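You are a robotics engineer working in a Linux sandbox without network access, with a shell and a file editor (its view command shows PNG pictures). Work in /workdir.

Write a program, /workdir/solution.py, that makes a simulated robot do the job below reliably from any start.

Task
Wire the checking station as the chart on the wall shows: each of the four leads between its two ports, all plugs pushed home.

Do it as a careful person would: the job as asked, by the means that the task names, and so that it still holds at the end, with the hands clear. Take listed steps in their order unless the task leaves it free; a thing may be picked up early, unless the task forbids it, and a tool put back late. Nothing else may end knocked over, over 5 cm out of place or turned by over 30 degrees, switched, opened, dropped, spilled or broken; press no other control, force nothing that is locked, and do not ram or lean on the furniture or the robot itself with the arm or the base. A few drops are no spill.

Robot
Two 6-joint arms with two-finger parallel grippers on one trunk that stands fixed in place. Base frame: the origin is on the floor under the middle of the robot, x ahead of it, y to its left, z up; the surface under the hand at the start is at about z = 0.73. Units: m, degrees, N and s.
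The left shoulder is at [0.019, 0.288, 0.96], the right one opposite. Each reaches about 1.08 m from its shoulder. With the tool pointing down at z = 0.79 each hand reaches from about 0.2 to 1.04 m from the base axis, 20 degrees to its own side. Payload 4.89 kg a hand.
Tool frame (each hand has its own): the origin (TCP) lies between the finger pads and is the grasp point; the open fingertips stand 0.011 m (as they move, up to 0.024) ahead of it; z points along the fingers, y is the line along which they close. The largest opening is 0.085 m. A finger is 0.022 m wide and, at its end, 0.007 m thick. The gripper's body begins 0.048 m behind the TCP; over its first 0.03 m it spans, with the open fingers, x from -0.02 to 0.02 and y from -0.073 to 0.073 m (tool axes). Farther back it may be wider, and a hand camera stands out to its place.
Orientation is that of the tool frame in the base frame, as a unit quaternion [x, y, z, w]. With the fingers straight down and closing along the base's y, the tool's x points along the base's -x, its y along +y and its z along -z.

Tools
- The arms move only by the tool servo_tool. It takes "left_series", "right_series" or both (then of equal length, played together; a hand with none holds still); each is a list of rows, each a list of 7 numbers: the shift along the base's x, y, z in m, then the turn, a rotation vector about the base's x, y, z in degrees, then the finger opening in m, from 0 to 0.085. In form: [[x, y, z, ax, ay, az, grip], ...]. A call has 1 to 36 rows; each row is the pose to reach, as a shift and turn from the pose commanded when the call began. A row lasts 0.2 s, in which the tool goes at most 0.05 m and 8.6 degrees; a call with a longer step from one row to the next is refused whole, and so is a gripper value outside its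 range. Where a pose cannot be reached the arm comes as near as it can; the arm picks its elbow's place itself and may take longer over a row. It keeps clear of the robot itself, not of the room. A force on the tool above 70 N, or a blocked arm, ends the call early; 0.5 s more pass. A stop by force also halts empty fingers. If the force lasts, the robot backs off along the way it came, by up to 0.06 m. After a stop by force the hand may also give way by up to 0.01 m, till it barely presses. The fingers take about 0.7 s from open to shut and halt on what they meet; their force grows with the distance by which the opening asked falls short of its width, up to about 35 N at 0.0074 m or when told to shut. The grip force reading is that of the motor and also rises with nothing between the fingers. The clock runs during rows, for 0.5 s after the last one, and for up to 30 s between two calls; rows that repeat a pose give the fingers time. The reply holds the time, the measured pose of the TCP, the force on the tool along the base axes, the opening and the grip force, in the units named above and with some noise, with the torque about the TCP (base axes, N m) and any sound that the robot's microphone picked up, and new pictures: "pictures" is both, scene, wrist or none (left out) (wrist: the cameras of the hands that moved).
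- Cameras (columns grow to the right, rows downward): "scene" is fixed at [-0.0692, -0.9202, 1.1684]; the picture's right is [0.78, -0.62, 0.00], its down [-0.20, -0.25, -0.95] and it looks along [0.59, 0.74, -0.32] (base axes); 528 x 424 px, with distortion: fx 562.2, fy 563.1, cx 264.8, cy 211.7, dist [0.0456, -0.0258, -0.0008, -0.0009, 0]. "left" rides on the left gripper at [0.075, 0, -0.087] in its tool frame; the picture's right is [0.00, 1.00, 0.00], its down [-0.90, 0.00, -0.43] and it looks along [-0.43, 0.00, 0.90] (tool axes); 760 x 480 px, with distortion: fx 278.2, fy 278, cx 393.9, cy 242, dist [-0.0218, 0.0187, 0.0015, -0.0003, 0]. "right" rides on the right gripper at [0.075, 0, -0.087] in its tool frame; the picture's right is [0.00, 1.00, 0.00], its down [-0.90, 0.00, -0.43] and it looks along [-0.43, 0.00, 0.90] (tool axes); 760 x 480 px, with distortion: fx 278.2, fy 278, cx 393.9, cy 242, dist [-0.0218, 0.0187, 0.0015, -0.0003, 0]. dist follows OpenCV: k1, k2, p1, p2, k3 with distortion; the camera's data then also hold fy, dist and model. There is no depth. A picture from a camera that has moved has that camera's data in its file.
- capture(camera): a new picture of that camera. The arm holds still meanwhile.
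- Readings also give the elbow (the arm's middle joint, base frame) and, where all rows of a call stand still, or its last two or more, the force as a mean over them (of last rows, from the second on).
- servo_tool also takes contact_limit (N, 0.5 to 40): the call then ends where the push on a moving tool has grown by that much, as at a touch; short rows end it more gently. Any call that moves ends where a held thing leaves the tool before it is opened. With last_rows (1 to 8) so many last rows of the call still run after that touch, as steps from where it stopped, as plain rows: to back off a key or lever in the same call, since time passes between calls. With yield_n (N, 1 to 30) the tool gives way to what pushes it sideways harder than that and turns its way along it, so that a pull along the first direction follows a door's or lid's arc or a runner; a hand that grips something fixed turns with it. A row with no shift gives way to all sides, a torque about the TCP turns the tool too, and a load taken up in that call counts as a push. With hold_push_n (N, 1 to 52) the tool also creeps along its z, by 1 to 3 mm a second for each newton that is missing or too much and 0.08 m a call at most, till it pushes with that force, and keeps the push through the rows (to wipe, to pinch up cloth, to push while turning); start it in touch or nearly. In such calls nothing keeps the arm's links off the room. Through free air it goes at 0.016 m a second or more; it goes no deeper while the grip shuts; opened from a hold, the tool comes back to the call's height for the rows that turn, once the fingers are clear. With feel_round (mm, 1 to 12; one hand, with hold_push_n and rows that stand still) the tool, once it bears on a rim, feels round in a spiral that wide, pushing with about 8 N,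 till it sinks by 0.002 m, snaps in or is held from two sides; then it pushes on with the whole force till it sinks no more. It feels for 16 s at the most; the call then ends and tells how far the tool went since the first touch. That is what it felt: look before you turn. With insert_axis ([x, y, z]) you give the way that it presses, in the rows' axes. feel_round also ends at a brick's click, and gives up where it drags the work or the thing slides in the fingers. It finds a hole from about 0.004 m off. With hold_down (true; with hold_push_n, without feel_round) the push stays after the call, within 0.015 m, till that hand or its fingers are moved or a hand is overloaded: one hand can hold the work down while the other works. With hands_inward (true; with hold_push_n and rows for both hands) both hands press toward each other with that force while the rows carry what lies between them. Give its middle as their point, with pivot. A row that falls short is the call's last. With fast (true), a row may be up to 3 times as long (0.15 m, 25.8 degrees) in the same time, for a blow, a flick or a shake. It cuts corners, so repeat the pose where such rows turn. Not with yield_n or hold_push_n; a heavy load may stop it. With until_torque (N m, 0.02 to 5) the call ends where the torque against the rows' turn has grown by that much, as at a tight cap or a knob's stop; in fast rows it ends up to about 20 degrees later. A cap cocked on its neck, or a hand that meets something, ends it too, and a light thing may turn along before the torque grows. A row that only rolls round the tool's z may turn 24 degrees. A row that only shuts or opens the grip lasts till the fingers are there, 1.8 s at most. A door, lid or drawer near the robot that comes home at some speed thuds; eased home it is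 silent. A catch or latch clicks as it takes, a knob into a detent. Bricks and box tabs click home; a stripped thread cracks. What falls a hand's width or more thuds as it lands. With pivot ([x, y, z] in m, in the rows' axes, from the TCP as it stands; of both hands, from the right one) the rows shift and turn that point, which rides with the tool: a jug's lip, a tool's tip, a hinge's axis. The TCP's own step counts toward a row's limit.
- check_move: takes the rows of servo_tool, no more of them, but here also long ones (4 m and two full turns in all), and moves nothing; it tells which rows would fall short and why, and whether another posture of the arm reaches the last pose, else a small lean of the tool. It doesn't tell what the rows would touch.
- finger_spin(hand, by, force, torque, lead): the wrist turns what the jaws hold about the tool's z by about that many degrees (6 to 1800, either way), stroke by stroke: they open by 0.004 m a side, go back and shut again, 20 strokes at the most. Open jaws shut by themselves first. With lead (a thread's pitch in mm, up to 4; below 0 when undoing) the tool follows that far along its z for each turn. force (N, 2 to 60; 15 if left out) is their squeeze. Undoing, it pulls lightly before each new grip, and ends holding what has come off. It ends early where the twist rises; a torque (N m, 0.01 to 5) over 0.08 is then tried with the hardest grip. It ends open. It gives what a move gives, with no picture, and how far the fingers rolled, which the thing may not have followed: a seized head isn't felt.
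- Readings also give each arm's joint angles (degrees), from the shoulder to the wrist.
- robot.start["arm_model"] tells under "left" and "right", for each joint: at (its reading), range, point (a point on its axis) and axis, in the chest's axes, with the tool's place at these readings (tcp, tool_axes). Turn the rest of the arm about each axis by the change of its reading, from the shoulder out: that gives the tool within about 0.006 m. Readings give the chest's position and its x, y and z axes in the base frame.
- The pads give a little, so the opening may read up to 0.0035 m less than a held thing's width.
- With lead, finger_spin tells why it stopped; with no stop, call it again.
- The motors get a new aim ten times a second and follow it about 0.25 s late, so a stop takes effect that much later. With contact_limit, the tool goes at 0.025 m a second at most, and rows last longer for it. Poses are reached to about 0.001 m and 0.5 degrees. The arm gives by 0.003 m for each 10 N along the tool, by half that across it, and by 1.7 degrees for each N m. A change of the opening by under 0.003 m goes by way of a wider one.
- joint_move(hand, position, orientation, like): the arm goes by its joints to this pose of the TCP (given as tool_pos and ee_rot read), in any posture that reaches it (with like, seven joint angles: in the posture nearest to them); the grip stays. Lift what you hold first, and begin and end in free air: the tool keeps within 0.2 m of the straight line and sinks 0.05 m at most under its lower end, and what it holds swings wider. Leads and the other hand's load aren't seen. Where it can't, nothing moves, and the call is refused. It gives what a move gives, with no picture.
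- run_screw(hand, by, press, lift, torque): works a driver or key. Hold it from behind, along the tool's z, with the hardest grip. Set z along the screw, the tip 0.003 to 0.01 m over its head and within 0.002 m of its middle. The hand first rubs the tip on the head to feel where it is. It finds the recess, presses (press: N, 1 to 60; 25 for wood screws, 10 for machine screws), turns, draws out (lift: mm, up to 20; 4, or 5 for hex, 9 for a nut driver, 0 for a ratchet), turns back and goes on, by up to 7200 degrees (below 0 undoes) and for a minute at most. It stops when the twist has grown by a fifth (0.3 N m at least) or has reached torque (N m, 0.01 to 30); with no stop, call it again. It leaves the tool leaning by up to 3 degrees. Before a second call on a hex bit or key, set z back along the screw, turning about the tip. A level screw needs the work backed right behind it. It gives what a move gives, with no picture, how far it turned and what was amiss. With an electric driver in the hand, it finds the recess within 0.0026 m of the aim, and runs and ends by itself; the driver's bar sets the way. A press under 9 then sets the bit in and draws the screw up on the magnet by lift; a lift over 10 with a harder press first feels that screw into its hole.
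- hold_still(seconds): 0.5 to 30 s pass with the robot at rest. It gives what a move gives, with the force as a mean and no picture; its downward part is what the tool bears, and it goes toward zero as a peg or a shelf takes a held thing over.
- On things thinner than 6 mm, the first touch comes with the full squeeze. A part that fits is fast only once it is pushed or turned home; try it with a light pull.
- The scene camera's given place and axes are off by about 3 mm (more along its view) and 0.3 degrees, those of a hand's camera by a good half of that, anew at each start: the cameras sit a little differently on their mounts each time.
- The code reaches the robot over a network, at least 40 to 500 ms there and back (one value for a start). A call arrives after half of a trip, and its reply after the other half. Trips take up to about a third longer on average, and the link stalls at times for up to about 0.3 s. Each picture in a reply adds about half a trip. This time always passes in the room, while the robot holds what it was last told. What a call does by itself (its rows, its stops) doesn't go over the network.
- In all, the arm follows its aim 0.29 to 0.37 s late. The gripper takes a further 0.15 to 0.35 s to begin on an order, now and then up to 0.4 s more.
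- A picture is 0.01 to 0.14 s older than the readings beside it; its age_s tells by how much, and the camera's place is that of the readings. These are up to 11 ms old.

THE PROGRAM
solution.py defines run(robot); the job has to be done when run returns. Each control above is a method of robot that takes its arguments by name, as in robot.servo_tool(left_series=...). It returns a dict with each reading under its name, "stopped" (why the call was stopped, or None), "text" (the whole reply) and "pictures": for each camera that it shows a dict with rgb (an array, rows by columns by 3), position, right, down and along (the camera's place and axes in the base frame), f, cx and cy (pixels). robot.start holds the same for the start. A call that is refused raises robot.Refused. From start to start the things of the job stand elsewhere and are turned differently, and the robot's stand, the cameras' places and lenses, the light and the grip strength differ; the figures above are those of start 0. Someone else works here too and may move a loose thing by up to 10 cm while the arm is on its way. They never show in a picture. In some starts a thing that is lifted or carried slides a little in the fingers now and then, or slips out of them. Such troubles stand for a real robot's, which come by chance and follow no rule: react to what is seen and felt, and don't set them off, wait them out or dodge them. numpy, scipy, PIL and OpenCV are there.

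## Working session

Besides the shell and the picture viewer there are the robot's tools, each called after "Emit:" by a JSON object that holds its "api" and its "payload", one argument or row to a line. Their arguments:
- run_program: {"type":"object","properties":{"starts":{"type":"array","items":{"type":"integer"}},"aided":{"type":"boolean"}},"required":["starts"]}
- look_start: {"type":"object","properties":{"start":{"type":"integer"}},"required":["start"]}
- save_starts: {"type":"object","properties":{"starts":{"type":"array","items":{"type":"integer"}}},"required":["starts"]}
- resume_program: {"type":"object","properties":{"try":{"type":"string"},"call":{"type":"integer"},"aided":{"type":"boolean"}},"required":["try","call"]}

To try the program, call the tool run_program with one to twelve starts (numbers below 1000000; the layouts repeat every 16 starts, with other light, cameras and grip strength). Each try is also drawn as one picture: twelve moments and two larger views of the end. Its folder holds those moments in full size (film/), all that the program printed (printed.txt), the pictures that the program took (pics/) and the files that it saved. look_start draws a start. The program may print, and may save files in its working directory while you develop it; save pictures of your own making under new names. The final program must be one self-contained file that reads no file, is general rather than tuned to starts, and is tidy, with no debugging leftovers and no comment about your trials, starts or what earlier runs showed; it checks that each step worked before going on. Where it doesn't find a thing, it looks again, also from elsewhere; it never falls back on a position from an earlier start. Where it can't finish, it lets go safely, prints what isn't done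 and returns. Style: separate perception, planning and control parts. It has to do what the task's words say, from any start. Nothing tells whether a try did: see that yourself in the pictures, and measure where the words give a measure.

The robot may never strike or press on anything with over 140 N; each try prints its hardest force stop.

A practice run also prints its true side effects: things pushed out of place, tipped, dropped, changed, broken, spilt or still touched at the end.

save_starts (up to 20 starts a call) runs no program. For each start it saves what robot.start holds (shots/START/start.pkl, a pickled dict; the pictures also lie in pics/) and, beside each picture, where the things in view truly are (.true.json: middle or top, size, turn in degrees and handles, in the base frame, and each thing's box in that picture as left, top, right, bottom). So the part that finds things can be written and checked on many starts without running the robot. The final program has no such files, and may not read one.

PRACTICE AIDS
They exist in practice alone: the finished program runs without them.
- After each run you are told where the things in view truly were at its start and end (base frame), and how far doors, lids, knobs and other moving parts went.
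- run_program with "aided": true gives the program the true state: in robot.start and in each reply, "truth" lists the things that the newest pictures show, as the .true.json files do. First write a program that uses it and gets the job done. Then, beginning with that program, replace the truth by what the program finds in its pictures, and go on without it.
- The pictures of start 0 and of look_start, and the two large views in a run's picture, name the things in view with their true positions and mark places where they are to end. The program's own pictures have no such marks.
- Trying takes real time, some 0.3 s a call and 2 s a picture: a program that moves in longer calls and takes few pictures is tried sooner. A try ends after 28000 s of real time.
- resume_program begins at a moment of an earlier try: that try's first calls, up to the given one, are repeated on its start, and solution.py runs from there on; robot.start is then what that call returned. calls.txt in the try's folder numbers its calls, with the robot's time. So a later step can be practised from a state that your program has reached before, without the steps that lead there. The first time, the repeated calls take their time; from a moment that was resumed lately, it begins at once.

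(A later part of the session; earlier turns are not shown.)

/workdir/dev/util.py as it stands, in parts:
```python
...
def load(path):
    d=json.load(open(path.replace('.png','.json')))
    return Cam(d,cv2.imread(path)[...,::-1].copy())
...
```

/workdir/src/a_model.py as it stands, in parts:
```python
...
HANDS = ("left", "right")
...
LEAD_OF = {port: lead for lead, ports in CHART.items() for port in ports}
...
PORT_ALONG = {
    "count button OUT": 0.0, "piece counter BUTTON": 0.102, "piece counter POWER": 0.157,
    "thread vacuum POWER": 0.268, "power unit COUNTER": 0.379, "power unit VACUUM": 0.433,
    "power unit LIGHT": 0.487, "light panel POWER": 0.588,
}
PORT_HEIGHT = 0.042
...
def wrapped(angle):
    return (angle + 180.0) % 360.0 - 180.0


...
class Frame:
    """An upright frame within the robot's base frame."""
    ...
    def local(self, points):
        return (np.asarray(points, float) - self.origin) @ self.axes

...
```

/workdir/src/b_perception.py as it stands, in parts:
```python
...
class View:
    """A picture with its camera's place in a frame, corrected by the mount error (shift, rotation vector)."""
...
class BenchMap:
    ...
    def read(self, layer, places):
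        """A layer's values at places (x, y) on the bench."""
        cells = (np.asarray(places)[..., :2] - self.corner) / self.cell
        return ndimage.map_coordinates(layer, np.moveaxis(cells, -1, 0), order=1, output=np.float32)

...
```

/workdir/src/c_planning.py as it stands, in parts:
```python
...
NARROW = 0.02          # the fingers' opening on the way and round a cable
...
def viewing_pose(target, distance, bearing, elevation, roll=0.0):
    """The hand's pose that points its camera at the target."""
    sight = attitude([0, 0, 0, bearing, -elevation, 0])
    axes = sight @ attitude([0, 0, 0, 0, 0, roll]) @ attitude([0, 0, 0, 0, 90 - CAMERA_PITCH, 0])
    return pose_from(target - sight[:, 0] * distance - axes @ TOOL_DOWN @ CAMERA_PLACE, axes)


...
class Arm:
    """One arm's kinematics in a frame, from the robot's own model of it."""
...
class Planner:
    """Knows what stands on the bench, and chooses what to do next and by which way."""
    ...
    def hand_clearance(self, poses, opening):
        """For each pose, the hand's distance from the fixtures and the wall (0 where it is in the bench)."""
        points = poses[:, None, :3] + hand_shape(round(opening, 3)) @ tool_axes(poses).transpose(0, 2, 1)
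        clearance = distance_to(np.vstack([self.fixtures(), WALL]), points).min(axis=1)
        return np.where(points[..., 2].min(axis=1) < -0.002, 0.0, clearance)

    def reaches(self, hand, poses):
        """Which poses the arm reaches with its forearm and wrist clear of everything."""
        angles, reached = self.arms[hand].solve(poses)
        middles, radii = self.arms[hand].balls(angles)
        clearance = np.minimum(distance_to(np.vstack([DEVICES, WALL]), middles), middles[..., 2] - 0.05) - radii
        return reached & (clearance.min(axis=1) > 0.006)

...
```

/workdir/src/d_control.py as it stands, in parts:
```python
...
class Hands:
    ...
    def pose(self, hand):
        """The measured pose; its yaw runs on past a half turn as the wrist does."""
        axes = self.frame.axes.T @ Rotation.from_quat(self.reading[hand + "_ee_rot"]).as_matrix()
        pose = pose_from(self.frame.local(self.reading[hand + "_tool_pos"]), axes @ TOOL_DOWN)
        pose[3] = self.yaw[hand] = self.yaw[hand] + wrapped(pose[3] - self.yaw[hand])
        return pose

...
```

```bash
cd /workdir && cat src/d_control.py dev/hook.py dev/build.sh dev/lib.py; ls runs dev
```

```text
# ======================================================================================================
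# Control
# ======================================================================================================

class Setback(Exception):
    """A step did not work out; the hands have to let go and look again."""


class Hands:
    """Moves the hands through poses given in a frame, and keeps the robot's last reply."""

    def __init__(self, robot):
        self.robot = robot
        self.reading = robot.start
        self.frame = Frame()
        self.mounts = {hand: np.zeros(6) for hand in HANDS}
        self.grip = {hand: NARROW for hand in HANDS}
        self.yaw = {hand: 0.0 for hand in HANDS}
        self.sounds = []

    def pose(self, hand):
        """The measured pose; its yaw runs on past a half turn as the wrist does."""
        axes = self.frame.axes.T @ Rotation.from_quat(self.reading[hand + "_ee_rot"]).as_matrix()
        pose = pose_from(self.frame.local(self.reading[hand + "_tool_pos"]), axes @ TOOL_DOWN)
        pose[3] = self.yaw[hand] = self.yaw[hand] + wrapped(pose[3] - self.yaw[hand])
        return pose

    def width(self, hand):
        return self.reading[hand + "_width"]

    def force(self, hand):
        return np.array(self.reading.get(hand + "_mean force", self.reading[hand + "_wrist_force"])) @ self.frame.axes

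    def servo(self, hand, rows, **options):
        rows = [[*map(float, row), float(self.grip[hand])] for row in rows]
        self.reading = self.robot.servo_tool(**{hand + "_series": rows}, **options)
        self.sounds += [word for word in ("snap", "pop") if word in str(self.reading.get("heard", ""))]
        return self.reading["stopped"]

    def move(self, hand, waypoints, stride=0.04, **options):
        """Go through the waypoints. Returns why the robot stopped early, or None."""
        poses = between([self.pose(hand), *waypoints], stride)
        for first in range(0, len(poses), 20):
            start, part = self.pose(hand), poses[first:first + 20]
            turns = Rotation.from_matrix(attitude(part) @ attitude(start).T).as_rotvec(degrees=True)
            rows = list(np.hstack([(part[:, :3] - start[:3]) @ self.frame.axes.T, turns @ self.frame.axes.T]))
            stopped = self.servo(hand, rows + rows[-1:], **options)
            if stopped:
                return stopped
            reached = self.pose(hand)
            if np.linalg.norm(reached[:3] - part[-1, :3]) > 0.008 or np.abs(reached[3:] - part[-1, 3:]).max() > 3:
                return "the arm fell short"
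        return None

    def must_move(self, hand, waypoints, stride=0.04, **options):
        stopped = self.move(hand, waypoints, stride, **options)
        if stopped:
            raise Setback(stopped)

    def settle(self, hand, pose):
        """Take out what is left of the error after a move."""
        for _ in range(3):
            error = self.pose(hand) - pose
            if np.linalg.norm(error[:3]) < 0.0005 and np.abs(error[3:]).max() < 0.6:
                break
            self.must_move(hand, [pose])

    def nudge(self, hand, shift, still=3):
        """Shift the commanded pose, which under load is not the measured one, and wait there."""
        return self.servo(hand, [[*(self.frame.axes @ shift), 0, 0, 0]] * (1 + still))

    def fingers(self, hand, opening):
        self.grip[hand] = opening
        self.nudge(hand, np.zeros(3), still=2)

    def look(self, hand):
        return View(self.robot.capture(camera=hand)["pictures"][hand], self.frame, self.mounts[hand])

    def feel_in(self, hand, radius, push):
        """Feel round on the plate for the hole, then push along the port's axis."""
        return self.servo(hand, [[0] * 6] * 4, hold_push_n=push, feel_round=radius,
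                          insert_axis=[float(v) for v in self.frame.axes[:, 0]])


class Job:
    """The wiring job, step by step."""

    BENCH_HEIGHT = 0.73
    PARKED = {"left": np.array([0.38, 0.66, 1.08]), "right": np.array([0.38, -0.66, 1.08])}
    LOOKOUTS = {"left": 0.59, "right": 0.10}
    MOST_STEPS = 60

    def __init__(self, robot):
        self.hands = Hands(robot)
        self.models = robot.start["arm_model"]
        self.planner = None
        self.towed = []

    # ---- getting about -------------------------------------------------------------------------------

    def adopt(self, frame, ports):
        self.hands.frame = frame
        arms = {hand: Arm(self.models[hand], self.hands.robot.start, frame) for hand in HANDS}
        self.planner = Planner(arms, ports)

    def go(self, hand, goal, opening=None, stride=0.04, heights=(0.0, 0.13, 0.2, HIGH), **options):
        """Travel to a pose by a way that touches nothing; the fingers take the opening on the way."""
        start = self.hands.pose(hand)
        if opening is not None:
            self.hands.grip[hand] = opening
        waypoints = self.planner.route(hand, start, goal, max(self.hands.grip[hand], NARROW), heights)
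        if waypoints is None:
            raise Setback("no free way for the %s hand" % hand)
        self.hands.must_move(hand, waypoints, stride, **options)
        return waypoints[-1]

    def park(self, hand):
        goal = np.array([*self.hands.frame.local(self.PARKED[hand]), 0.0, 0.0, 0.0])
        if np.linalg.norm(self.hands.pose(hand)[:3] - goal[:3]) > 0.02:
            self.go(hand, goal, NARROW)

    def make_room_for(self, hand):
        self.park(HANDS[1 - HANDS.index(hand)])

    # ---- finding the station -------------------------------------------------------------------------

    def find_station(self):
        """Find the count button from high over the bench; it tells roughly where the station stands."""
        hands = self.hands
        height = self.BENCH_HEIGHT + 0.33
        hands.must_move("left", [at_height(hands.pose("left"), height), np.array([*self.PARKED["left"], 0, 0, 0])])
        for x, y, lean in ((0.47, -0.35, 25.0), (0.47, -0.15, 35.0), (0.42, -0.5, 10.0), (0.42, 0.05, 25.0)):
            hands.must_move("right", [at_height(hands.pose("right"), height), np.array([x, y, height, 0, lean, 0])])
            cap = find_button(hands.look("right"), self.BENCH_HEIGHT + BUTTON_CAP[2])
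            if cap is not None:
                ports = {port: np.array([0.0, y, PORT_HEIGHT]) for port, y in PORT_ALONG.items()}
                self.adopt(Frame(cap - BUTTON_CAP), ports)
                return
        raise Setback("the station was not found")

    def sight_ports(self, hand, pose):
        self.go(hand, pose, NARROW)
        view = self.hands.look(hand)
        pixels = {port: find_hole(view, place, LEAD_OF[port], 0.012) for port, place in self.planner.ports.items()}
        return [Sighting(hand, view.picture, port, pixel) for port, pixel in pixels.items() if pixel is not None]

    def measure_ports(self):
        """Look at the ports from several sides, which gives both their places and the cameras' mount errors."""
        sightings = []
        angles = [(0, 52, 0), (-30, 32, 20), (0, 24, 0), (30, 32, -20)]
        for round_, distance in enumerate((0.19, 0.22, 0.17)):
            for hand, along in (("right", 0.13), ("left", 0.47)):
                self.make_room_for(hand)
                target = np.array([0.0, along + 0.03 * round_, PORT_HEIGHT])
                for pose in (viewing_pose(target, distance, *angle) for angle in angles):
                    if self.planner.reaches(hand, pose[None])[0] and self.planner.hand_clearance(pose[None], NARROW)[0] > 0.02:
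                        sightings += self.sight_ports(hand, pose)
            if not sightings:
                continue
            station, ports, mounts, misses = fit_ports(sightings, self.hands.frame)
            sightings = [sighting for sighting, miss in zip(sightings, misses) if miss < 1.5]
            views = [{id(s.picture) for s in sightings if s.hand == hand} for hand in HANDS]
            if min(map(len, views)) >= 3 and {s.port for s in sightings} == set(PORT_ALONG):
                self.hands.mounts = mounts
                self.adopt(station, ports)
                return
        raise Setback("not all ports were found")

    # ---- finding the plugs ---------------------------------------------------------------------------

    def loose_count(self, lead):
        return sum(port not in self.planner.seated for port in CHART[lead])

    def plugs_from(self, hand, pose):
        self.go(hand, pose, NARROW)
        bench = BenchMap(self.hands.look(hand), self.planner.fixtures())
        return [plug for lead in CHART if self.loose_count(lead) for plug in bench.plugs(lead)]

    def surest(self, plugs):
        """One sighting of each loose plug: that which fits best and was seen most from above."""
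        def merit(plug):
            return plug.quality + 0.004 * len(plug.cable) - abs(plug.pose[1] - plug.map.view.position[1])

        chosen = []
        for plug in sorted(plugs, key=merit, reverse=True):
            same = [other for other in chosen if other.lead == plug.lead]
            if len(same) < self.loose_count(plug.lead) and all(
                    np.linalg.norm(other.pose[:2] - plug.pose[:2]) > 0.015 for other in same):
                chosen.append(plug)
        return chosen

    def survey(self, first):
        """Find the loose plugs from above, from more places if some are missing."""
        plugs = []
        for hand in (first, HANDS[1 - HANDS.index(first)]):
            plugs += self.plugs_from(hand, lookout_pose(self.LOOKOUTS[hand]))
        for along, out in ((0.345, -0.03), (0.78, 0.04), (-0.08, 0.04)):
            if len(self.surest(plugs)) == len(PORT_ALONG) - len(self.planner.seated):
                break
            hand = self.planner.hands_for(along)[0]
            self.make_room_for(hand)
            plugs += self.plugs_from(hand, lookout_pose(along, out))
            self.park(hand)
        return self.surest(plugs)

    # ---- handling a lead -----------------------------------------------------------------------------

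    def lower(self, hand, pose):
        """Bring the fingertips down to the bench, stopping if they meet anything on the way."""
        self.hands.must_move(hand, [shifted(pose, [0, 0, 0.018])], 0.02)
        self.hands.move(hand, [shifted(pose, [0, 0, 0.001])], 0.004, contact_limit=6)
        if self.hands.pose(hand)[2] > pose[2] + 0.003:
            raise Setback("the fingers came down on something")
        self.hands.must_move(hand, [pose])

    def withdraw(self, hand, opening=NARROW):
        """Let go and lift the hand clear."""
        self.hands.fingers(hand, opening)
        self.hands.must_move(hand, [at_height(self.hands.pose(hand), TRAVEL_HEIGHT)], 0.02)

    def tow(self, tow):
        """Pinch a cable and draw it along the bench."""
        hand, hands = tow.hand, self.hands
        self.towed.append(tow.goal)
        self.make_room_for(hand)
        above = self.go(hand, at_height(tow.pinch, TRAVEL_HEIGHT), NARROW)
        wound = np.array([0, 0, 0, above[3] - tow.pinch[3], 0, 0])
        self.lower(hand, tow.pinch + wound)
        hands.fingers(hand, 0.0)
        lift = [0, 0, 0.015]
        hands.must_move(hand, [shifted(tow.pinch + wound, lift), shifted(tow.goal + wound, lift),
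                               shifted(tow.goal + wound, [0, 0, 0.002])], 0.005, contact_limit=5)
        self.withdraw(hand)

    def look_closely(self, hand, plug):
        """The plug as the hand's camera now sees it from close by."""
        x, y = plug.pose[:2]
        bench = BenchMap(self.hands.look(hand), self.planner.fixtures(), (x - 0.08, x + 0.08, y - 0.08, y + 0.08), 0.0005)
        pose, quality = bench.fit_plug(plug.lead, plug.pose)
        if quality < 0.4 or np.linalg.norm(pose[:2] - plug.pose[:2]) > 0.015 or abs(pose[3] - plug.pose[3]) > 25:
            raise Setback("the %s plug is not where it was seen" % plug.lead)
        return Plug(plug.lead, pose, quality, plug.cable, bench)

    def take(self, pick):
        """Grip a plug across its body and lift it. Returns how it sits in the hand."""
        hand, hands, kind = pick.hand, self.hands, KIND[pick.plug.lead]
        self.make_room_for(hand)
        above = self.go(hand, at_height(grasp_pose(pick.plug.pose), TRAVEL_HEIGHT - 0.012), pick.opening)
        plug = self.look_closely(hand, pick.plug)
        grasp = grasp_pose(plug.pose)
        grasp[3] = above[3] + wrapped(grasp[3] - above[3])
        self.lower(hand, grasp)
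        hands.fingers(hand, 0.0)
        if abs(hands.width(hand) - kind.width + 0.0005) > 0.002:
            raise Setback("the fingers did not close on the %s plug" % plug.lead)
        offset = plug.pose[:3] - hands.pose(hand)[:3]
        hands.look(hand)
        hands.must_move(hand, [at_height(grasp, TRAVEL_HEIGHT)], 0.012)
        return float(offset @ heading(grasp[3])), float(offset[2]), 0.0

    def insert(self, hand, port, held):
        """Carry the held plug to its port, push it home and let go."""
        hands, lead, place = self.hands, LEAD_OF[port], self.planner.ports[port]
        front = plugging_pose(place, lead, KIND[lead].pin + 0.012, held)
        self.go(hand, at_height(front, TRAVEL_HEIGHT), stride=0.015, heights=(0.0, 0.13))
        hands.must_move(hand, [front], 0.012)
        hands.look(hand)
        near = plugging_pose(place, lead, KIND[lead].pin + 0.002, held)
        hands.must_move(hand, [near], 0.005)
        hands.settle(hand, near)
        hands.sounds.clear()
        hands.feel_in(hand, 4, 16)
        hands.look(hand)
        if "snap" not in hands.sounds:
            hands.must_move(hand, [front], 0.005)
            raise Setback("the %s plug did not go into %s" % (lead, port))
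        self.planner.seated.add(port)
        self.withdraw(hand, KIND[lead].width + 0.012)

    def recover(self, hand):
        """After a setback: put down what the hand holds and get clear."""
        hands = self.hands
        pose = hands.pose(hand)
        if hands.grip[hand] == 0.0 and hands.width(hand) > 0.002 and pose[2] > 0.035:
            spot = np.array([min(pose[0], -0.11), pose[1], pose[2], *pose[3:]])
            hands.move(hand, [spot, at_height(spot, touch_height(pose[4]) + 0.002)], 0.005, contact_limit=5)
        hands.fingers(hand, max(NARROW, hands.width(hand) + 0.01))
        pose = hands.pose(hand)
        hands.move(hand, [at_height(pose, max(pose[2], TRAVEL_HEIGHT))], 0.02)

    # ---- the whole job -------------------------------------------------------------------------------

    def wire(self):
        self.find_station()
        self.measure_ports()
        hand = "left"
        for _ in range(self.MOST_STEPS):
            if len(self.planner.seated) == len(PORT_ALONG):
                break
            try:
                step = self.planner.next_step(self.survey(hand), self.towed)
                if step is None:
                    break
                hand = step.hand
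                if isinstance(step, Tow):
                    self.tow(step)
                else:
                    self.insert(hand, step.port, self.take(step))
            except Setback as setback:
                print("Setback:", setback)
                self.recover(hand)
        self.survey(hand)


def run(robot):
    job = Job(robot)
    job.wire()
    print("Not plugged in:", sorted(set(PORT_ALONG) - job.planner.seated))


# ---- development instrumentation (not part of the final program) ----
import pickle as _pk, time as _time, traceback as _tb
_LOG=open('log.txt','w'); _REC=[]; _S={}
def _p(*a): print(*a,file=_LOG,flush=True)
def _f(v,n=4): return np.round(np.asarray(v,float),n).tolist()
def _truth(H,hand,reply):
    T=[t for t in reply.get('truth',[]) if 'plug' in t['name']]
    if not T: return None
    pose=H.pose(hand); t=min(T,key=lambda t:np.linalg.norm(H.frame.local(t['centre'])-pose[:3])); d=H.frame.local(t['centre'])-pose[:3]
    if np.linalg.norm(d)<.09:
        u=heading(pose[3]); _p('      truth',t['name'][:5],'ahead %.1f side %.1f above %.1f yaw %.0f tilt %s'%(d@u*1e3,np.cross(u,d)[2]*1e3,d[2]*1e3,wrapped(t['yaw']+90-pose[3]),t['tilt']),t['foot_top_z'])
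    return T
_servo=Hands.servo
def _servo2(s,hand,rows,**o):
    r=_servo(s,hand,rows,**o); _S['n']=_S.get('n',0)+1; p=s.pose(hand); R=s.reading
    extra=[l for l in R['text'].split('\n') if 'went since' in l or 'heard' in l or 'short' in l]
    _p('   #%d t%.0f %s %s %s F%s w%.4f %s %s %s'%(_S['n'],R['time'],hand[0],_f(p[:3]),_f(p[3:],1),_f(s.force(hand),1),s.width(hand),{k:v for k,v in o.items() if k!='insert_axis'} or '',(r or '')[:110],extra or ''))
    return r
Hands.servo=_servo2
def _look2(s,hand):
    _S['n']=_S.get('n',0)+1
    reply=s.robot.capture(camera=hand); v=View(reply['pictures'][hand],s.frame,s.mounts[hand]); import sys
    who=sys._getframe(1).f_code.co_name; _p('   #%d look %d %s %s'%(_S['n'],len(_REC),hand,who)); T=_truth(s,hand,reply)
    d=dict(v.picture); d['rgb']=cv2.imencode('.png',v.rgb)[1]; J=_S['job']
    _REC.append(dict(pic=d,origin=s.frame.origin,yaw=float(yaw_of(s.frame.axes[:,0])),mount=s.mounts[hand],hand=hand,who=who,pose=s.pose(hand),truth=T,n=_S['n'],width=s.width(hand),
        seated=set(J.planner.seated) if J.planner else set(),ports=J.planner.ports if J.planner else None,step=_S.get('step')))
    return v
Hands.look=_look2
def _wrap(cls,name,show):
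    f=getattr(cls,name)
    def g(s,*a,**k):
        t=_time.process_time()
        try: r=f(s,*a,**k)
        except Setback as e: _p('SETBACK in',name,e); raise
        m=show(s,a,r)
        if m: _p(name,'(%.1fs)'%(_time.process_time()-t),m)
        return r
    setattr(cls,name,g)
def _plug(p): return '%s(%.3f,%.3f,%.0f q%.2f n%d)'%(p.lead,*p.pose[[0,1,3]],p.quality,len(p.cable))
def _step(s,a,r):
    if isinstance(r,Pick): m='PICK %s %s -> %s open %.3f'%(r.hand,_plug(r.plug),r.port,r.opening); _S['step']=('pick',r.plug.lead,r.plug.pose,r.port)
    elif r: m='TOW %s %s %s -> %s cost %.2f'%(r.hand,r.lead,_f(r.pinch[[0,1,3]],3),_f(r.goal[[0,1,3]],3),r.cost); _S['step']=('tow',r.lead,r.pinch,r.goal)
    else: m='NONE'
    _S.setdefault('steps',[]).append(m[0]); return m
_wrap(Planner,'next_step',_step)
_wrap(Job,'survey',lambda s,a,r:' '.join(map(_plug,r)))
_wrap(Job,'look_closely',lambda s,a,r:_plug(r))
_wrap(Job,'take',lambda s,a,r:str(r and _f(r)))
_wrap(Job,'insert',lambda s,a,r:'done')
_wrap(Job,'tow',lambda s,a,r:'done')
_wrap(Job,'measure_ports',lambda s,a,r:str((_f(s.hands.frame.origin),_f(yaw_of(s.hands.frame.axes[:,0]),2),[_f(p[1]) for p in s.planner.ports.values()],{h:_f(m) for h,m in s.hands.mounts.items()})))
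_init=Job.__init__
def _init2(s,robot): _init(s,robot); _S['job']=s
Job.__init__=_init2
_run=run
def run(robot):
    try: _run(robot)
    except Exception: _p(_tb.format_exc()); print(_tb.format_exc()[-600:])
    finally:
        print(''.join(_S.get('steps',[]))); _pk.dump((robot.start['arm_model'],{k:robot.start[k] for k in ('chest position','chest axes')},_REC),open('rec.pkl','wb'))
#!/bin/bash
cd /workdir
if [ "$1" = final ]; then cat src/*.py > solution.py; else cat src/*.py dev/hook.py > solution.py; fi
python3 -m pyflakes solution.py 2>/dev/null; python3 -m py_compile solution.py; date
import glob,pickle,json,time
exec(''.join(open(f).read() for f in sorted(glob.glob('/workdir/src/*.py'))))
def save(p,im): cv2.imwrite(p,np.ascontiguousarray(im[...,::-1]) if im.ndim==3 else im)
def paint(m,plugs=(),extra=()):
    L=m.likeness; im=np.zeros(m.seen.shape+(3,),np.float32)+np.where(m.seen,90,40)[...,None]
    for k,c in (('white',(255,255,255)),('black',(0,0,0)),('red',(255,0,0)),('blue',(0,90,255))):
        im=im*(1-L[k][...,None])+L[k][...,None]*np.array(c)
    im=np.ascontiguousarray(im.astype(np.uint8))
    px=lambda P:np.round(((np.asarray(P)[...,:2]-m.corner)/m.cell)[...,::-1]).astype(np.int32)
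    for p in plugs:
        h=cv2.convexHull(np.round(m.cells(p.pose[:3]+plug_outline(p.lead)[1]@attitude(p.pose).T)[:,::-1]).astype(np.int32))
        cv2.polylines(im,[h],True,(0,255,0),1); cv2.polylines(im,[px([p.pose[:3],p.pose[:3]+heading(p.pose[3])*.03])],False,(255,255,0),1)
        for q in px(p.cable)[::2]: cv2.circle(im,tuple(int(v) for v in q),1,(0,255,0),-1)
    for e in extra: cv2.polylines(im,[px(e)],False,(255,0,255),2)
    return im
dev:
ba.py
base.py
build.sh
hook.py
lib.py
mont.py
t2.py
t3.py
t4.py
t5.py
t6.py
tri.py
util.py

runs:
002_start0
003_start0
004_start0
005_start0
005_start2
005_start6
```

```bash
cd /workdir && python3 - <<'E'
import re
s=open('src/d_control.py').read()
s=s.replace("angles = [(0, 52, 0), (-30, 32, 20), (0, 24, 0), (30, 32, -20)]","angles = [(0, 48, 0), (-30, 32, 20), (0, 24, 0), (30, 32, -20)]")
s=s.replace("enumerate((0.19, 0.22, 0.17))","enumerate((0.205, 0.225, 0.19))")
s=s.replace("self.planner.hand_clearance(pose[None], NARROW)[0] > 0.02:","self.planner.hand_clearance(pose[None], NARROW)[0] > 0.014:")
open('src/d_control.py','w').write(s)
E
cat > /tmp/t.py <<'E'
exec(open('/workdir/dev/lib.py').read())
st=pickle.load(open('/workdir/shots/0/start.pkl','rb'))
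fr=Frame((0.5552,-0.4286,0.73))
ports={p:np.array([0,y,PORT_HEIGHT]) for p,y in PORT_ALONG.items()}
P=Planner({h:Arm(st['arm_model'][h],st,fr) for h in HANDS},ports)
for hand,along in (("right", 0.13), ("left", 0.47)):
  for a in [(0, 48, 0), (-30, 32, 20), (0, 24, 0), (30, 32, -20)]:
    p=viewing_pose(np.array([0,along,.042]),.205,*a); print(hand,p.round(3),P.reaches(hand,p[None]),P.hand_clearance(p[None],.02))
E
python3 /tmp/t.py; dev/build.sh
```

```text
right [-0.041  0.13   0.132 -0.    16.5    0.   ] [ True] [0.02318757]
right [ -0.061   0.153   0.116 -40.917  30.877  16.861] [ True] [0.03136636]
right [-0.074  0.13   0.108 -0.    40.5    0.   ] [ True] [0.04979317]
right [ -0.061   0.107   0.116  40.917  30.877 -16.861] [ True] [0.03136636]
left [-0.041  0.47   0.132 -0.    16.5    0.   ] [ True] [0.04653022]
left [ -0.061   0.493   0.116 -40.917  30.877  16.861] [ True] [0.04672328]
left [-0.074  0.47   0.108 -0.    40.5    0.   ] [ True] [0.05564004]
left [ -0.061   0.447   0.116  40.917  30.877 -16.861] [ True] [0.04672328]
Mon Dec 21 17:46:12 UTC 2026
```

Emit:
{"api": "run_program", "payload": {
  "starts": [0],
  "aided": true
}}

```text
start 0: the program ran to its end; ended at 530 s after 257 calls; force stops 1, the hardest at 70 N; side effects: none; picture: runs/006_start0/film.png
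truly, at the start (base frame, m): red lead middle [0.505, 0.103, 0.733]; red lead plug middle [0.474, 0.276, 0.736], turned 11.0 degrees; red lead plug middle [0.544, -0.068, 0.736], turned -169.0 degrees; blue lead middle [0.525, 0.013, 0.734]; blue lead plug middle [0.522, 0.188, 0.736], turned 7.0 degrees; blue lead plug middle [0.531, -0.163, 0.736], turned -178.0 degrees; white lead middle [0.422, -0.347, 0.732]; white lead plug middle [0.394, -0.174, 0.735], turned 11.0 degrees; white lead plug middle [0.459, -0.519, 0.735], turned -169.0 degrees; black lead middle [0.383, -0.245, 0.734]; black lead plug middle [0.423, -0.072, 0.736], turned -14.0 degrees; black lead plug middle [0.334, -0.417, 0.736], turned 166.0 degrees
truly, at the end (base frame, m): red lead middle [0.444, 0.11, 0.755]; red lead plug middle [0.541, 0.16, 0.772], turned -90.0 degrees; red lead plug middle [0.54, 0.059, 0.773], turned -90.0 degrees; blue lead middle [0.455, -0.098, 0.752]; blue lead plug middle [0.539, 0.005, 0.772], turned -89.0 degrees; blue lead plug middle [0.539, -0.161, 0.772], turned -87.0 degrees; white lead middle [0.461, -0.172, 0.762]; white lead plug middle [0.54, -0.049, 0.772], turned -89.0 degrees; white lead plug middle [0.54, -0.272, 0.772], turned -89.0 degrees; black lead middle [0.473, -0.331, 0.766]; black lead plug middle [0.543, -0.328, 0.772], turned -90.0 degrees; black lead plug middle [0.543, -0.429, 0.772], turned -91.0 degrees
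Setback: stopped in row 15 (left hand): the force on the tool changed by as much as was asked; the commanded pose now lies on the row's line, as far along as the tool got
Setback: the white plug did not go into piece counter POWER
Not plugged in: []
TTPPPPPPPPP
```

View /workdir/runs/006_start0/film.png

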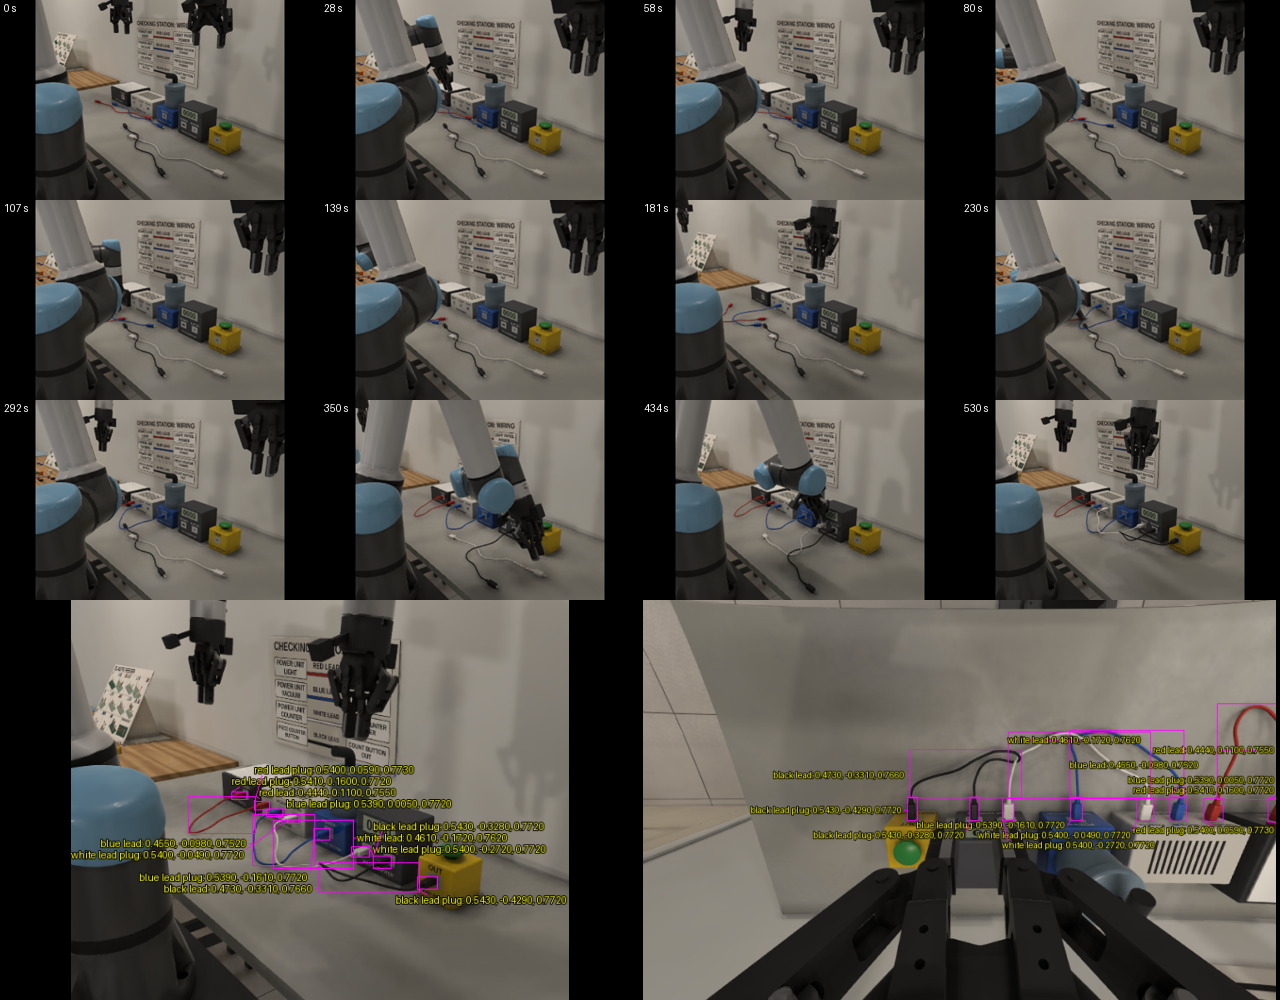

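```bash
cd /workdir; grep -v '^   #' runs/006_start0/log.txt | cut -c1-330 | grep -v '      truth' | head -80; ls runs/006_start0
```

```text
measure_ports (1.7s) ([0.5554, -0.4286, 0.7296], 0.08, [0.0001, 0.1014, 0.1571, 0.2687, 0.3793, 0.4331, 0.4868, 0.5874], {'left': [-0.0011, 0.0002, -0.0025, 0.1507, 0.1978, 0.0556], 'right': [-0.0025, 0.0021, -0.0035, 0.0555, 0.0848, -0.0613]})
survey (6.6s) blue(-0.033,0.615,96 q0.71 n84) red(-0.080,0.703,101 q0.71 n84) blue(-0.024,0.267,272 q0.73 n84) white(-0.097,-0.088,284 q0.74 n84) white(-0.161,0.256,99 q0.66 n84) black(-0.219,0.016,254 q0.57 n84) red(-0.009,0.361,284 q0.69 n84) black(-0.132,0.354,80 q0.43 n84)
next_step (1.4s) TOW left red [-0.062, 0.503, -54.832] -> [-0.242, 0.503, -54.832] cost 0.47
tow (0.1s) done
survey (6.3s) blue(-0.042,0.607,62 q0.73 n84) red(-0.135,0.661,44 q0.72 n84) white(-0.097,-0.088,282 q0.73 n84) black(-0.218,0.016,254 q0.61 n84) blue(-0.054,0.293,302 q0.72 n84) red(-0.105,0.422,338 q0.69 n84) white(-0.161,0.259,99 q0.67 n84) black(-0.132,0.354,79 q0.41 n84)
next_step (1.0s) TOW left blue [-0.072, 0.533, 68.507] -> [-0.171, 0.632, -8.906] cost 0.32
SETBACK in tow stopped in row 15 (left hand): the force on the tool changed by as much as was asked; the commanded pose now lies on the row's line, as far along as the tool got
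survey (5.1s) blue(-0.089,0.625,348 q0.75 n84) red(-0.134,0.670,45 q0.73 n84) red(-0.104,0.424,330 q0.71 n84) white(-0.097,-0.088,283 q0.73 n84) blue(-0.143,0.410,299 q0.70 n84) white(-0.161,0.256,98 q0.66 n84) black(-0.219,0.016,254 q0.58 n84) black(-0.132,0.354,78 q0.37 n84)
next_step (0.2s) PICK left blue(-0.089,0.625,348 q0.75 n84) -> power unit VACUUM open 0.025
look_closely (0.1s) blue(-0.088,0.626,348 q0.83 n84)
take (0.2s) [0.0091, -0.0206, 0.0]
insert (0.2s) done
survey (3.8s) red(-0.134,0.669,44 q0.74 n84) white(-0.161,0.259,98 q0.72 n84) red(-0.104,0.424,331 q0.71 n84) black(-0.218,0.016,255 q0.63 n84) white(-0.097,-0.088,282 q0.73 n84) blue(-0.150,0.382,325 q0.71 n83) black(-0.132,0.354,79 q0.42 n84)
next_step (0.2s) PICK right blue(-0.150,0.382,325 q0.71 n83) -> thread vacuum POWER open 0.025
look_closely (0.1s) blue(-0.149,0.383,328 q0.88 n83)
take (0.2s) [0.009, -0.0208, 0.0]
insert (0.1s) done
survey (4.7s) red(-0.134,0.670,45 q0.73 n84) white(-0.161,0.261,101 q0.72 n84) red(-0.104,0.424,331 q0.71 n84) white(-0.097,-0.088,282 q0.72 n84) black(-0.219,0.016,254 q0.55 n84) black(-0.132,0.354,76 q0.35 n65)
next_step (0.1s) PICK left red(-0.104,0.424,331 q0.71 n84) -> power unit LIGHT open 0.021
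look_closely (0.1s) red(-0.104,0.424,332 q0.82 n84)
take (0.2s) [0.0096, -0.0237, 0.0]
insert (0.1s) done
survey (3.3s) red(-0.136,0.674,58 q0.73 n82) white(-0.097,-0.088,283 q0.73 n84) black(-0.219,0.016,255 q0.62 n84) white(-0.161,0.259,100 q0.70 n84) black(-0.132,0.354,78 q0.39 n84)
next_step (0.1s) PICK left red(-0.136,0.674,58 q0.73 n82) -> light panel POWER open 0.025
look_closely (0.1s) red(-0.135,0.674,58 q0.80 n82)
take (0.2s) [0.0088, -0.0204, 0.0]
insert (0.1s) done
survey (2.9s) white(-0.161,0.259,98 q0.71 n84) white(-0.097,-0.088,283 q0.72 n84) black(-0.219,0.016,256 q0.59 n84) black(-0.132,0.353,78 q0.39 n84)
next_step (0.1s) PICK right black(-0.132,0.353,78 q0.39 n84) -> piece counter BUTTON open 0.021
look_closely (0.1s) black(-0.131,0.353,76 q0.57 n84)
take (0.2s) [0.0084, -0.0204, 0.0]
insert (0.2s) done
survey (3.1s) white(-0.161,0.260,98 q0.72 n84) white(-0.097,-0.088,284 q0.73 n84) black(-0.230,-0.044,274 q0.60 n83)
next_step (0.1s) PICK right white(-0.097,-0.088,284 q0.73 n84) -> piece counter POWER open 0.029
look_closely (0.1s) white(-0.098,-0.088,281 q0.63 n84)
take (0.2s) [0.009, -0.0217, 0.0]
SETBACK in insert the white plug did not go into piece counter POWER
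survey (2.9s) white(-0.080,0.159,28 q0.67 n84) white(-0.173,0.260,56 q0.65 n84) black(-0.244,-0.054,276 q0.64 n82)
next_step (0.1s) PICK right white(-0.080,0.159,28 q0.67 n84) -> piece counter POWER open 0.029
look_closely (0.1s) white(-0.080,0.159,28 q0.65 n84)
take (0.2s) [0.0092, -0.0215, 0.0]
insert (0.1s) done
survey (3.1s) white(-0.179,0.278,74 q0.68 n84) black(-0.246,-0.054,266 q0.59 n83)
next_step (0.1s) PICK right white(-0.179,0.278,74 q0.68 n84) -> power unit COUNTER open 0.029
look_closely (0.1s) white(-0.180,0.275,74 q0.71 n84)
take (0.2s) [0.0094, -0.0218, 0.0]
insert (0.1s) done
survey (1.3s) black(-0.255,0.110,238 q0.50 n84)
next_step (0.0s) PICK right black(-0.255,0.110,238 q0.50 n84) -> count button OUT open 0.025
look_closely (0.1s) black(-0.256,0.111,236 q0.65 n84)
take (0.2s) [0.0092, -0.0205, 0.0]
insert (0.2s) done
calls.txt
film
film.png
log.txt
pics
printed.txt
rec.pkl
solution.py
```

```bash
cd /workdir && grep -n -B3 -A7 'feel_round' runs/006_start0/log.txt | cut -c1-260 | grep -v 'survey\|next_step\|^--' | sed 's/the left tool//;s/the right tool//' | head -130
```

```text
81-   #67 t157 l [-0.0347, 0.4336, 0.0633] [-0.2, 25.0, -0.1] F[-0.1, 0.6, -0.2] w0.0128   
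82-   #68 t159 l [-0.0354, 0.433, 0.0619] [0.3, 25.0, -0.1] F[-0.1, 0.3, -0.3] w0.0128   
83-   #69 t160 l [-0.0339, 0.4331, 0.0633] [-0.2, 25.0, -0.1] F[0.0, 0.7, 0.4] w0.0128   
84:   #70 t164 l [-0.0222, 0.4334, 0.0638] [-0.1, 22.5, 1.5] F[-7.1, 0.9, 0.8] w0.0128 {'hold_push_n': 16, 'feel_round': 4} stopped in row 4 (left hand): it sank and bears again, or is held from two sides; the commanded pose is now th [' went sinc
85-   #71 look 18 left insert
86-      truth blue  ahead 7.5 side 0.3 above -20.4 yaw 0 tilt 87 [0.765, 0.781]
87-   #72 t166 l [-0.0222, 0.4334, 0.0638] [-0.1, 22.5, 1.5] F[-0.2, 0.1, -0.2] w0.0250   
88-   #73 t167 l [-0.0223, 0.4334, 0.0876] [-0.1, 22.5, 1.5] F[0.4, -0.1, 0.9] w0.0250   
89-insert (0.2s) done
90-   #74 t170 l [-0.0847, 0.5905, 0.294] [0.2, -6.8, -0.1] F[-1.3, -0.4, 0.2] w0.0199   
91-   #75 look 19 left plugs_from
111-   #89 look 23 right insert
112-      truth blue  ahead 8.2 side 0.1 above -20.4 yaw 0 tilt 90 [0.766, 0.779]
113-   #90 t200 r [-0.0342, 0.2685, 0.0626] [-0.2, 25.1, -0.3] F[-0.4, 0.1, 0.2] w0.0128   
114:   #91 t205 r [-0.0221, 0.2685, 0.0641] [0.4, 22.3, 0.1] F[-6.9, 1.0, 0.9] w0.0128 {'hold_push_n': 16, 'feel_round': 4} stopped in row 4 (right hand): it sank and bears again, or is held from two sides; the commanded pose is now t [' went sin
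115-   #92 look 24 right insert
116-      truth blue  ahead 8.1 side 0.1 above -20.7 yaw 1 tilt 87 [0.765, 0.781]
117-   #93 t207 r [-0.0221, 0.2685, 0.0641] [0.4, 22.3, 0.1] F[-0.0, 0.0, -0.1] w0.0250   
118-   #94 t208 r [-0.0222, 0.2686, 0.0876] [0.4, 22.3, 0.1] F[-0.6, -0.5, -1.2] w0.0250   
119-insert (0.1s) done
120-   #95 t211 r [-0.085, 0.1006, 0.2965] [0.3, -6.8, 0.0] F[1.2, -0.5, 0.0] w0.0199   
121-   #96 look 25 right plugs_from
141-   #110 look 29 left insert
142-      truth red l ahead 9.8 side 0.6 above -22.4 yaw 0 tilt 88 [0.765, 0.78]
143-   #111 t241 l [-0.0353, 0.4869, 0.0656] [0.0, 25.3, -0.1] F[0.5, 0.6, 0.4] w0.0131   
144:   #112 t245 l [-0.0226, 0.4874, 0.0679] [-0.1, 21.2, 0.6] F[-7.1, 1.0, 0.8] w0.0126 {'hold_push_n': 16, 'feel_round': 4} stopped in row 4 (left hand): it sank and bears again, or is held from two sides; the commanded pose is now th [' went si
145-   #113 look 30 left insert
146-      truth red l ahead 8.0 side 0.3 above -23.5 yaw 0 tilt 84 [0.765, 0.783]
147-   #114 t248 l [-0.0226, 0.4874, 0.068] [0.0, 21.2, 0.7] F[-0.1, 0.0, -0.2] w0.0250   
148-   #115 t249 l [-0.0227, 0.4873, 0.0878] [-0.1, 21.2, 0.6] F[-0.8, 0.3, 0.5] w0.0250   
149-insert (0.1s) done
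150-   #116 t251 l [-0.0844, 0.59, 0.2944] [0.1, -7.0, 0.0] F[-0.6, 0.9, 0.3] w0.0199   
151-   #117 look 31 left plugs_from
172-      truth red l ahead 10.2 side -0.1 above -19.6 yaw -0 tilt 90 [0.765, 0.778]
173-   #132 t281 l [-0.0336, 0.587, 0.0627] [0.0, 24.8, -0.1] F[-0.3, 0.9, -0.2] w0.0135   
174-   #133 t282 l [-0.0343, 0.5877, 0.0628] [0.1, 24.8, -0.0] F[0.1, 1.1, -0.1] w0.0126   
175:   #134 t286 l [-0.0234, 0.5886, 0.0633] [-0.3, 23.2, 1.2] F[-6.7, 1.7, 1.1] w0.0126 {'hold_push_n': 16, 'feel_round': 4} stopped in row 4 (left hand): it sank and bears again, or is held from two sides; the commanded pose is now th [' went si
176-   #135 look 36 left insert
177-      truth red l ahead 9.9 side 0.1 above -19.9 yaw 0 tilt 88 [0.765, 0.78]
178-   #136 t288 l [-0.0234, 0.5886, 0.0633] [-0.3, 23.2, 1.2] F[-0.2, -0.1, 0.2] w0.0247   
179-   #137 t290 l [-0.0232, 0.5886, 0.0876] [-0.3, 23.2, 1.2] F[-0.9, -0.1, -0.3] w0.0247   
180-insert (0.1s) done
181-   #138 t292 l [-0.0865, 0.5896, 0.2961] [-0.1, -6.9, 0.0] F[0.2, -0.8, 0.3] w0.0201   
182-   #139 look 37 left plugs_from
202-   #153 look 41 right insert
203-      truth black ahead 11.7 side -0.3 above -20.2 yaw -0 tilt 90 [0.765, 0.779]
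204-   #154 t324 r [-0.0386, 0.1017, 0.0624] [-0.2, 25.0, 0.5] F[0.4, -0.1, -0.2] w0.0127   
205:   #155 t329 r [-0.0227, 0.1012, 0.0636] [-0.3, 22.6, -0.5] F[-5.7, -0.9, 1.0] w0.0127 {'hold_push_n': 16, 'feel_round': 4} stopped in row 4 (right hand): it sank and bears again, or is held from two sides; the commanded pose is now t [' went
206-   #156 look 42 right insert
207-      truth black ahead 10.5 side -0.5 above -20.2 yaw 0 tilt 88 [0.765, 0.78]
208-   #157 t331 r [-0.0227, 0.1012, 0.0636] [-0.3, 22.6, -0.5] F[-0.1, -0.0, 0.0] w0.0247   
209-   #158 t332 r [-0.0229, 0.1015, 0.0883] [-0.3, 22.6, -0.5] F[0.7, -0.1, 0.4] w0.0247   
210-insert (0.2s) done
211-   #159 t335 r [-0.0858, 0.0994, 0.2958] [-0.1, -6.8, -0.3] F[-0.4, -0.8, 0.5] w0.0200   
212-   #160 look 43 right plugs_from
235-   #176 t369 r [-0.0339, 0.1575, 0.063] [-0.5, 25.1, -0.1] F[-0.9, -1.3, -3.2] w0.0173   
236-   #177 t370 r [-0.0344, 0.1566, 0.0633] [0.3, 24.8, -0.1] F[0.4, 0.2, -4.8] w0.0173   
237-   #178 t372 r [-0.034, 0.157, 0.0636] [0.1, 24.5, -0.2] F[-2.3, -0.9, -5.5] w0.0173   
238:   #179 t378 r [-0.029, 0.1566, 0.0628] [1.1, 25.4, -1.2] F[-7.4, -0.5, -2.0] w0.0173 {'hold_push_n': 16, 'feel_round': 4} stopped in row 4 (right hand): it sank and bears again, or is held from two sides; the commanded pose is now t [' went 
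239-   #180 look 48 right insert
240-      truth white ahead 10.9 side -0.1 above -21.4 yaw -0 tilt 93 [0.764, 0.778]
241-   #181 t380 r [-0.0441, 0.1564, 0.0637] [-0.1, 25.3, 0.0] F[0.6, 0.1, 0.3] w0.0173   
242-SETBACK in insert the white plug did not go into piece counter POWER
243-   #182 t386 r [-0.11, 0.1568, 0.0376] [-0.1, 25.3, 0.0] F[0.3, -0.6, -0.6] w0.0173 {'contact_limit': 5}  
244-   #183 t387 r [-0.1099, 0.1566, 0.0278] [-0.1, 25.3, 0.0] F[0.6, 0.8, 0.9] w0.0173 {'contact_limit': 5}  
245-   #184 t389 r [-0.11, 0.1566, 0.0278] [-0.1, 25.3, 0.0] F[0.2, -0.2, 0.1] w0.0266   
271-   #203 t423 r [-0.0342, 0.1566, 0.0636] [0.0, 25.0, -0.1] F[-0.3, 0.2, -1.1] w0.0171   
272-   #204 t424 r [-0.0342, 0.1566, 0.0636] [0.0, 25.0, -0.1] F[0.7, 0.6, -0.3] w0.0167   
273-   #205 t426 r [-0.0347, 0.158, 0.0634] [0.1, 25.2, 0.2] F[0.4, -0.5, -0.6] w0.0167   
274:   #206 t430 r [-0.0224, 0.1573, 0.0649] [-0.1, 22.3, -1.2] F[-7.4, -0.8, 1.1] w0.0167 {'hold_push_n': 16, 'feel_round': 4} stopped in row 4 (right hand): it sank and bears again, or is held from two sides; the commanded pose is now t [' went
275-   #207 look 54 right insert
276-      truth white ahead 8.3 side -0.6 above -21.5 yaw 0 tilt 87 [0.766, 0.78]
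277-   #208 t432 r [-0.0224, 0.1572, 0.0649] [-0.1, 22.3, -1.1] F[0.1, 0.1, -0.4] w0.0292   
278-   #209 t434 r [-0.0222, 0.157, 0.0873] [-0.1, 22.3, -1.1] F[0.2, -1.2, 0.1] w0.0292   
279-insert (0.1s) done
280-   #210 t436 r [-0.0849, 0.1001, 0.2962] [0.1, -6.8, 0.2] F[1.0, -0.2, 0.5] w0.0201   
281-   #211 look 55 right plugs_from
301-   #225 look 59 right insert
302-      truth white ahead 9.3 side 0.6 above -21.3 yaw 1 tilt 90 [0.766, 0.778]
303-   #226 t468 r [-0.0343, 0.3792, 0.0642] [-0.2, 25.1, -0.3] F[-0.1, -0.2, 0.2] w0.0173   
304:   #227 t472 r [-0.0221, 0.3797, 0.0656] [0.1, 20.9, 0.3] F[-7.5, 0.7, 0.1] w0.0173 {'hold_push_n': 16, 'feel_round': 4} stopped in row 4 (right hand): it sank and bears again, or is held from two sides; the commanded pose is now t [' went si
305-   #228 look 60 right insert
306-      truth white ahead 7.3 side -0.0 above -22.2 yaw -0 tilt 86 [0.766, 0.78]
307-   #229 t475 r [-0.0221, 0.3797, 0.0657] [0.1, 20.9, 0.3] F[0.1, 0.1, -0.1] w0.0285   
308-   #230 t476 r [-0.0222, 0.3797, 0.0879] [0.1, 20.9, 0.4] F[-0.2, -0.5, -0.1] w0.0285   
309-insert (0.1s) done
310-   #231 t479 r [-0.0848, 0.1007, 0.2957] [0.0, -6.9, 0.1] F[-0.2, -0.3, 0.1] w0.0201   
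311-   #232 look 61 right plugs_from
333-      truth black ahead 14.4 side -0.2 above -20.6 yaw -0 tilt 90 [0.765, 0.778]
334-   #248 t513 r [-0.0392, -0.0005, 0.0624] [0.1, 25.0, -0.0] F[0.1, 0.1, 0.0] w0.0132   
335-   #249 t514 r [-0.0391, -0.0001, 0.0625] [-0.6, 25.3, 0.3] F[-2.8, -0.5, -1.5] w0.0132   
336:   #250 t519 r [-0.0261, -0.001, 0.0639] [0.3, 23.2, -0.1] F[-6.2, -1.7, 0.7] w0.0132 {'hold_push_n': 16, 'feel_round': 4} stopped in row 4 (right hand): it sank and bears again, or is held from two sides; the commanded pose is now t [' went 
337-   #251 look 66 right insert
338-      truth black ahead 13.7 side -0.4 above -20.5 yaw -0 tilt 88 [0.765, 0.78]
339-   #252 t521 r [-0.0261, -0.001, 0.0639] [0.3, 23.2, -0.1] F[-0.4, -0.0, -0.0] w0.0249   
340-   #253 t523 r [-0.0255, -0.0002, 0.0883] [0.3, 23.2, -0.1] F[0.2, -0.1, 0.8] w0.0249   
341-insert (0.2s) done
342-   #254 t525 r [-0.085, 0.0997, 0.2949] [0.1, -7.0, 0.0] F[0.8, -0.4, -0.4] w0.0200   
343-   #255 look 67 right plugs_from
```

```bash
cd /workdir && cat > dev/rec.py <<'E'
exec(open('/workdir/dev/lib.py').read())
def loadrec(run):
    model,chest,R=pickle.load(open(glob.glob('/workdir/runs/%s*/rec.pkl'%run)[0],'rb'))
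    return R
def viewof(r):
    p=dict(r['pic']); p['rgb']=cv2.imdecode(p['rgb'],cv2.IMREAD_COLOR)
    return View(p,Frame(r['origin'],r['yaw']),r['mount'])
def truthof(r):
    F=Frame(r['origin'],r['yaw'])
    return [(t['name'].split()[0],F.local(t['centre']),wrapped(t['yaw']+90-r['yaw']),t['tilt'],t) for t in (r['truth'] or [])]
E
cat > /tmp/t.py <<'E'
exec(open('/workdir/dev/rec.py').read())
R=loadrec('006_start0')
for port in PORT_ALONG:
    out=[]
    for i,r in enumerate(R):
        if port in r['seated']:
            for n,c,y,tl,t in truthof(r):
                if n==LEAD_OF[port] and abs(c[1]-PORT_ALONG[port])<.01 and c[2]>.03:
                    s='%.1f/%.1f/%d/%d'%(c[0]*1e3,c[2]*1e3,y,tl)
                    if not out or out[-1][1]!=s: out.append((i,s))
    print(port,out)
print(truthof(R[-1])[0][-1])
E
python3 /tmp/t.py; grep -n 'feel_round' runs/006_start0/log.txt | sed 's/.*commanded pose//' ; grep -n -i '70\|force' runs/006_start0/calls.txt | head; sed -n 1,12p runs/006_start0/calls.txt | cut -c1-200
```

```text
count button OUT [(67, '-12.4/42.4/-1/89')]
piece counter BUTTON [(43, '-12.2/42.4/0/89'), (49, '-12.2/42.4/0/90')]
piece counter POWER [(55, '-15.1/43.4/0/88'), (60, '-15.1/42.4/0/89')]
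thread vacuum POWER [(25, '-15.0/43.4/0/87'), (28, '-15.0/43.4/0/88'), (41, '-16.0/42.4/2/91')]
power unit COUNTER [(61, '-14.8/43.4/0/88'), (66, '-14.8/42.4/0/89')]
power unit VACUUM [(19, '-14.7/43.4/0/88'), (28, '-14.7/42.4/0/91'), (29, '-14.7/43.4/0/88'), (41, '-15.7/42.4/0/91')]
power unit LIGHT [(31, '-14.6/43.4/0/87')]
light panel POWER [(37, '-13.5/42.4/0/89')]
{'name': 'red lead plug', 'centre': [0.541, 0.16, 0.772], 'size': [0.013, 0.013, 0.048], 'yaw': -90.0, 'tilt': 89, 'foot_top_z': [0.765, 0.78]}
 is now th ['the left tool went since the first touch: [0.0074, -0.0004, 0.0011]', 'heard: snap']
 is now t ['the right tool went since the first touch: [0.0072, -0.0002, 0.0012]', 'heard: snap']
 is now th ['the left tool went since the first touch: [0.0077, 0.0, 0.0018]', 'heard: snap']
 is now th ['the left tool went since the first touch: [0.0072, 0.0, 0.0007]', 'heard: snap']
 is now t ['the right tool went since the first touch: [0.0098, 0.0001, 0.0012]', 'heard: snap']
 is now t ['the right tool went since the first touch: [0.0033, -0.0011, -0.0007]']
 is now t ['the right tool went since the first touch: [0.009, -0.0008, 0.0013]', 'heard: snap']
 is now t ['the right tool went since the first touch: [0.0084, 0.0005, 0.0018]', 'heard: snap']
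 is now t ['the right tool went since the first touch: [0.0098, -0.0005, 0.0011]', 'heard: snap']
70:70 163.5 s servo_tool
170:170 357.4 s capture
177:177 370.2 s servo_tool
1 4.0 s servo_tool
2 6.0 s servo_tool
3 6.2 s capture
4 8.6 s servo_tool
5 8.9 s capture
6 12.4 s servo_tool
7 12.6 s capture
8 15.9 s servo_tool
9 16.1 s capture
10 19.5 s servo_tool
11 19.7 s capture
12 23.6 s servo_tool
```

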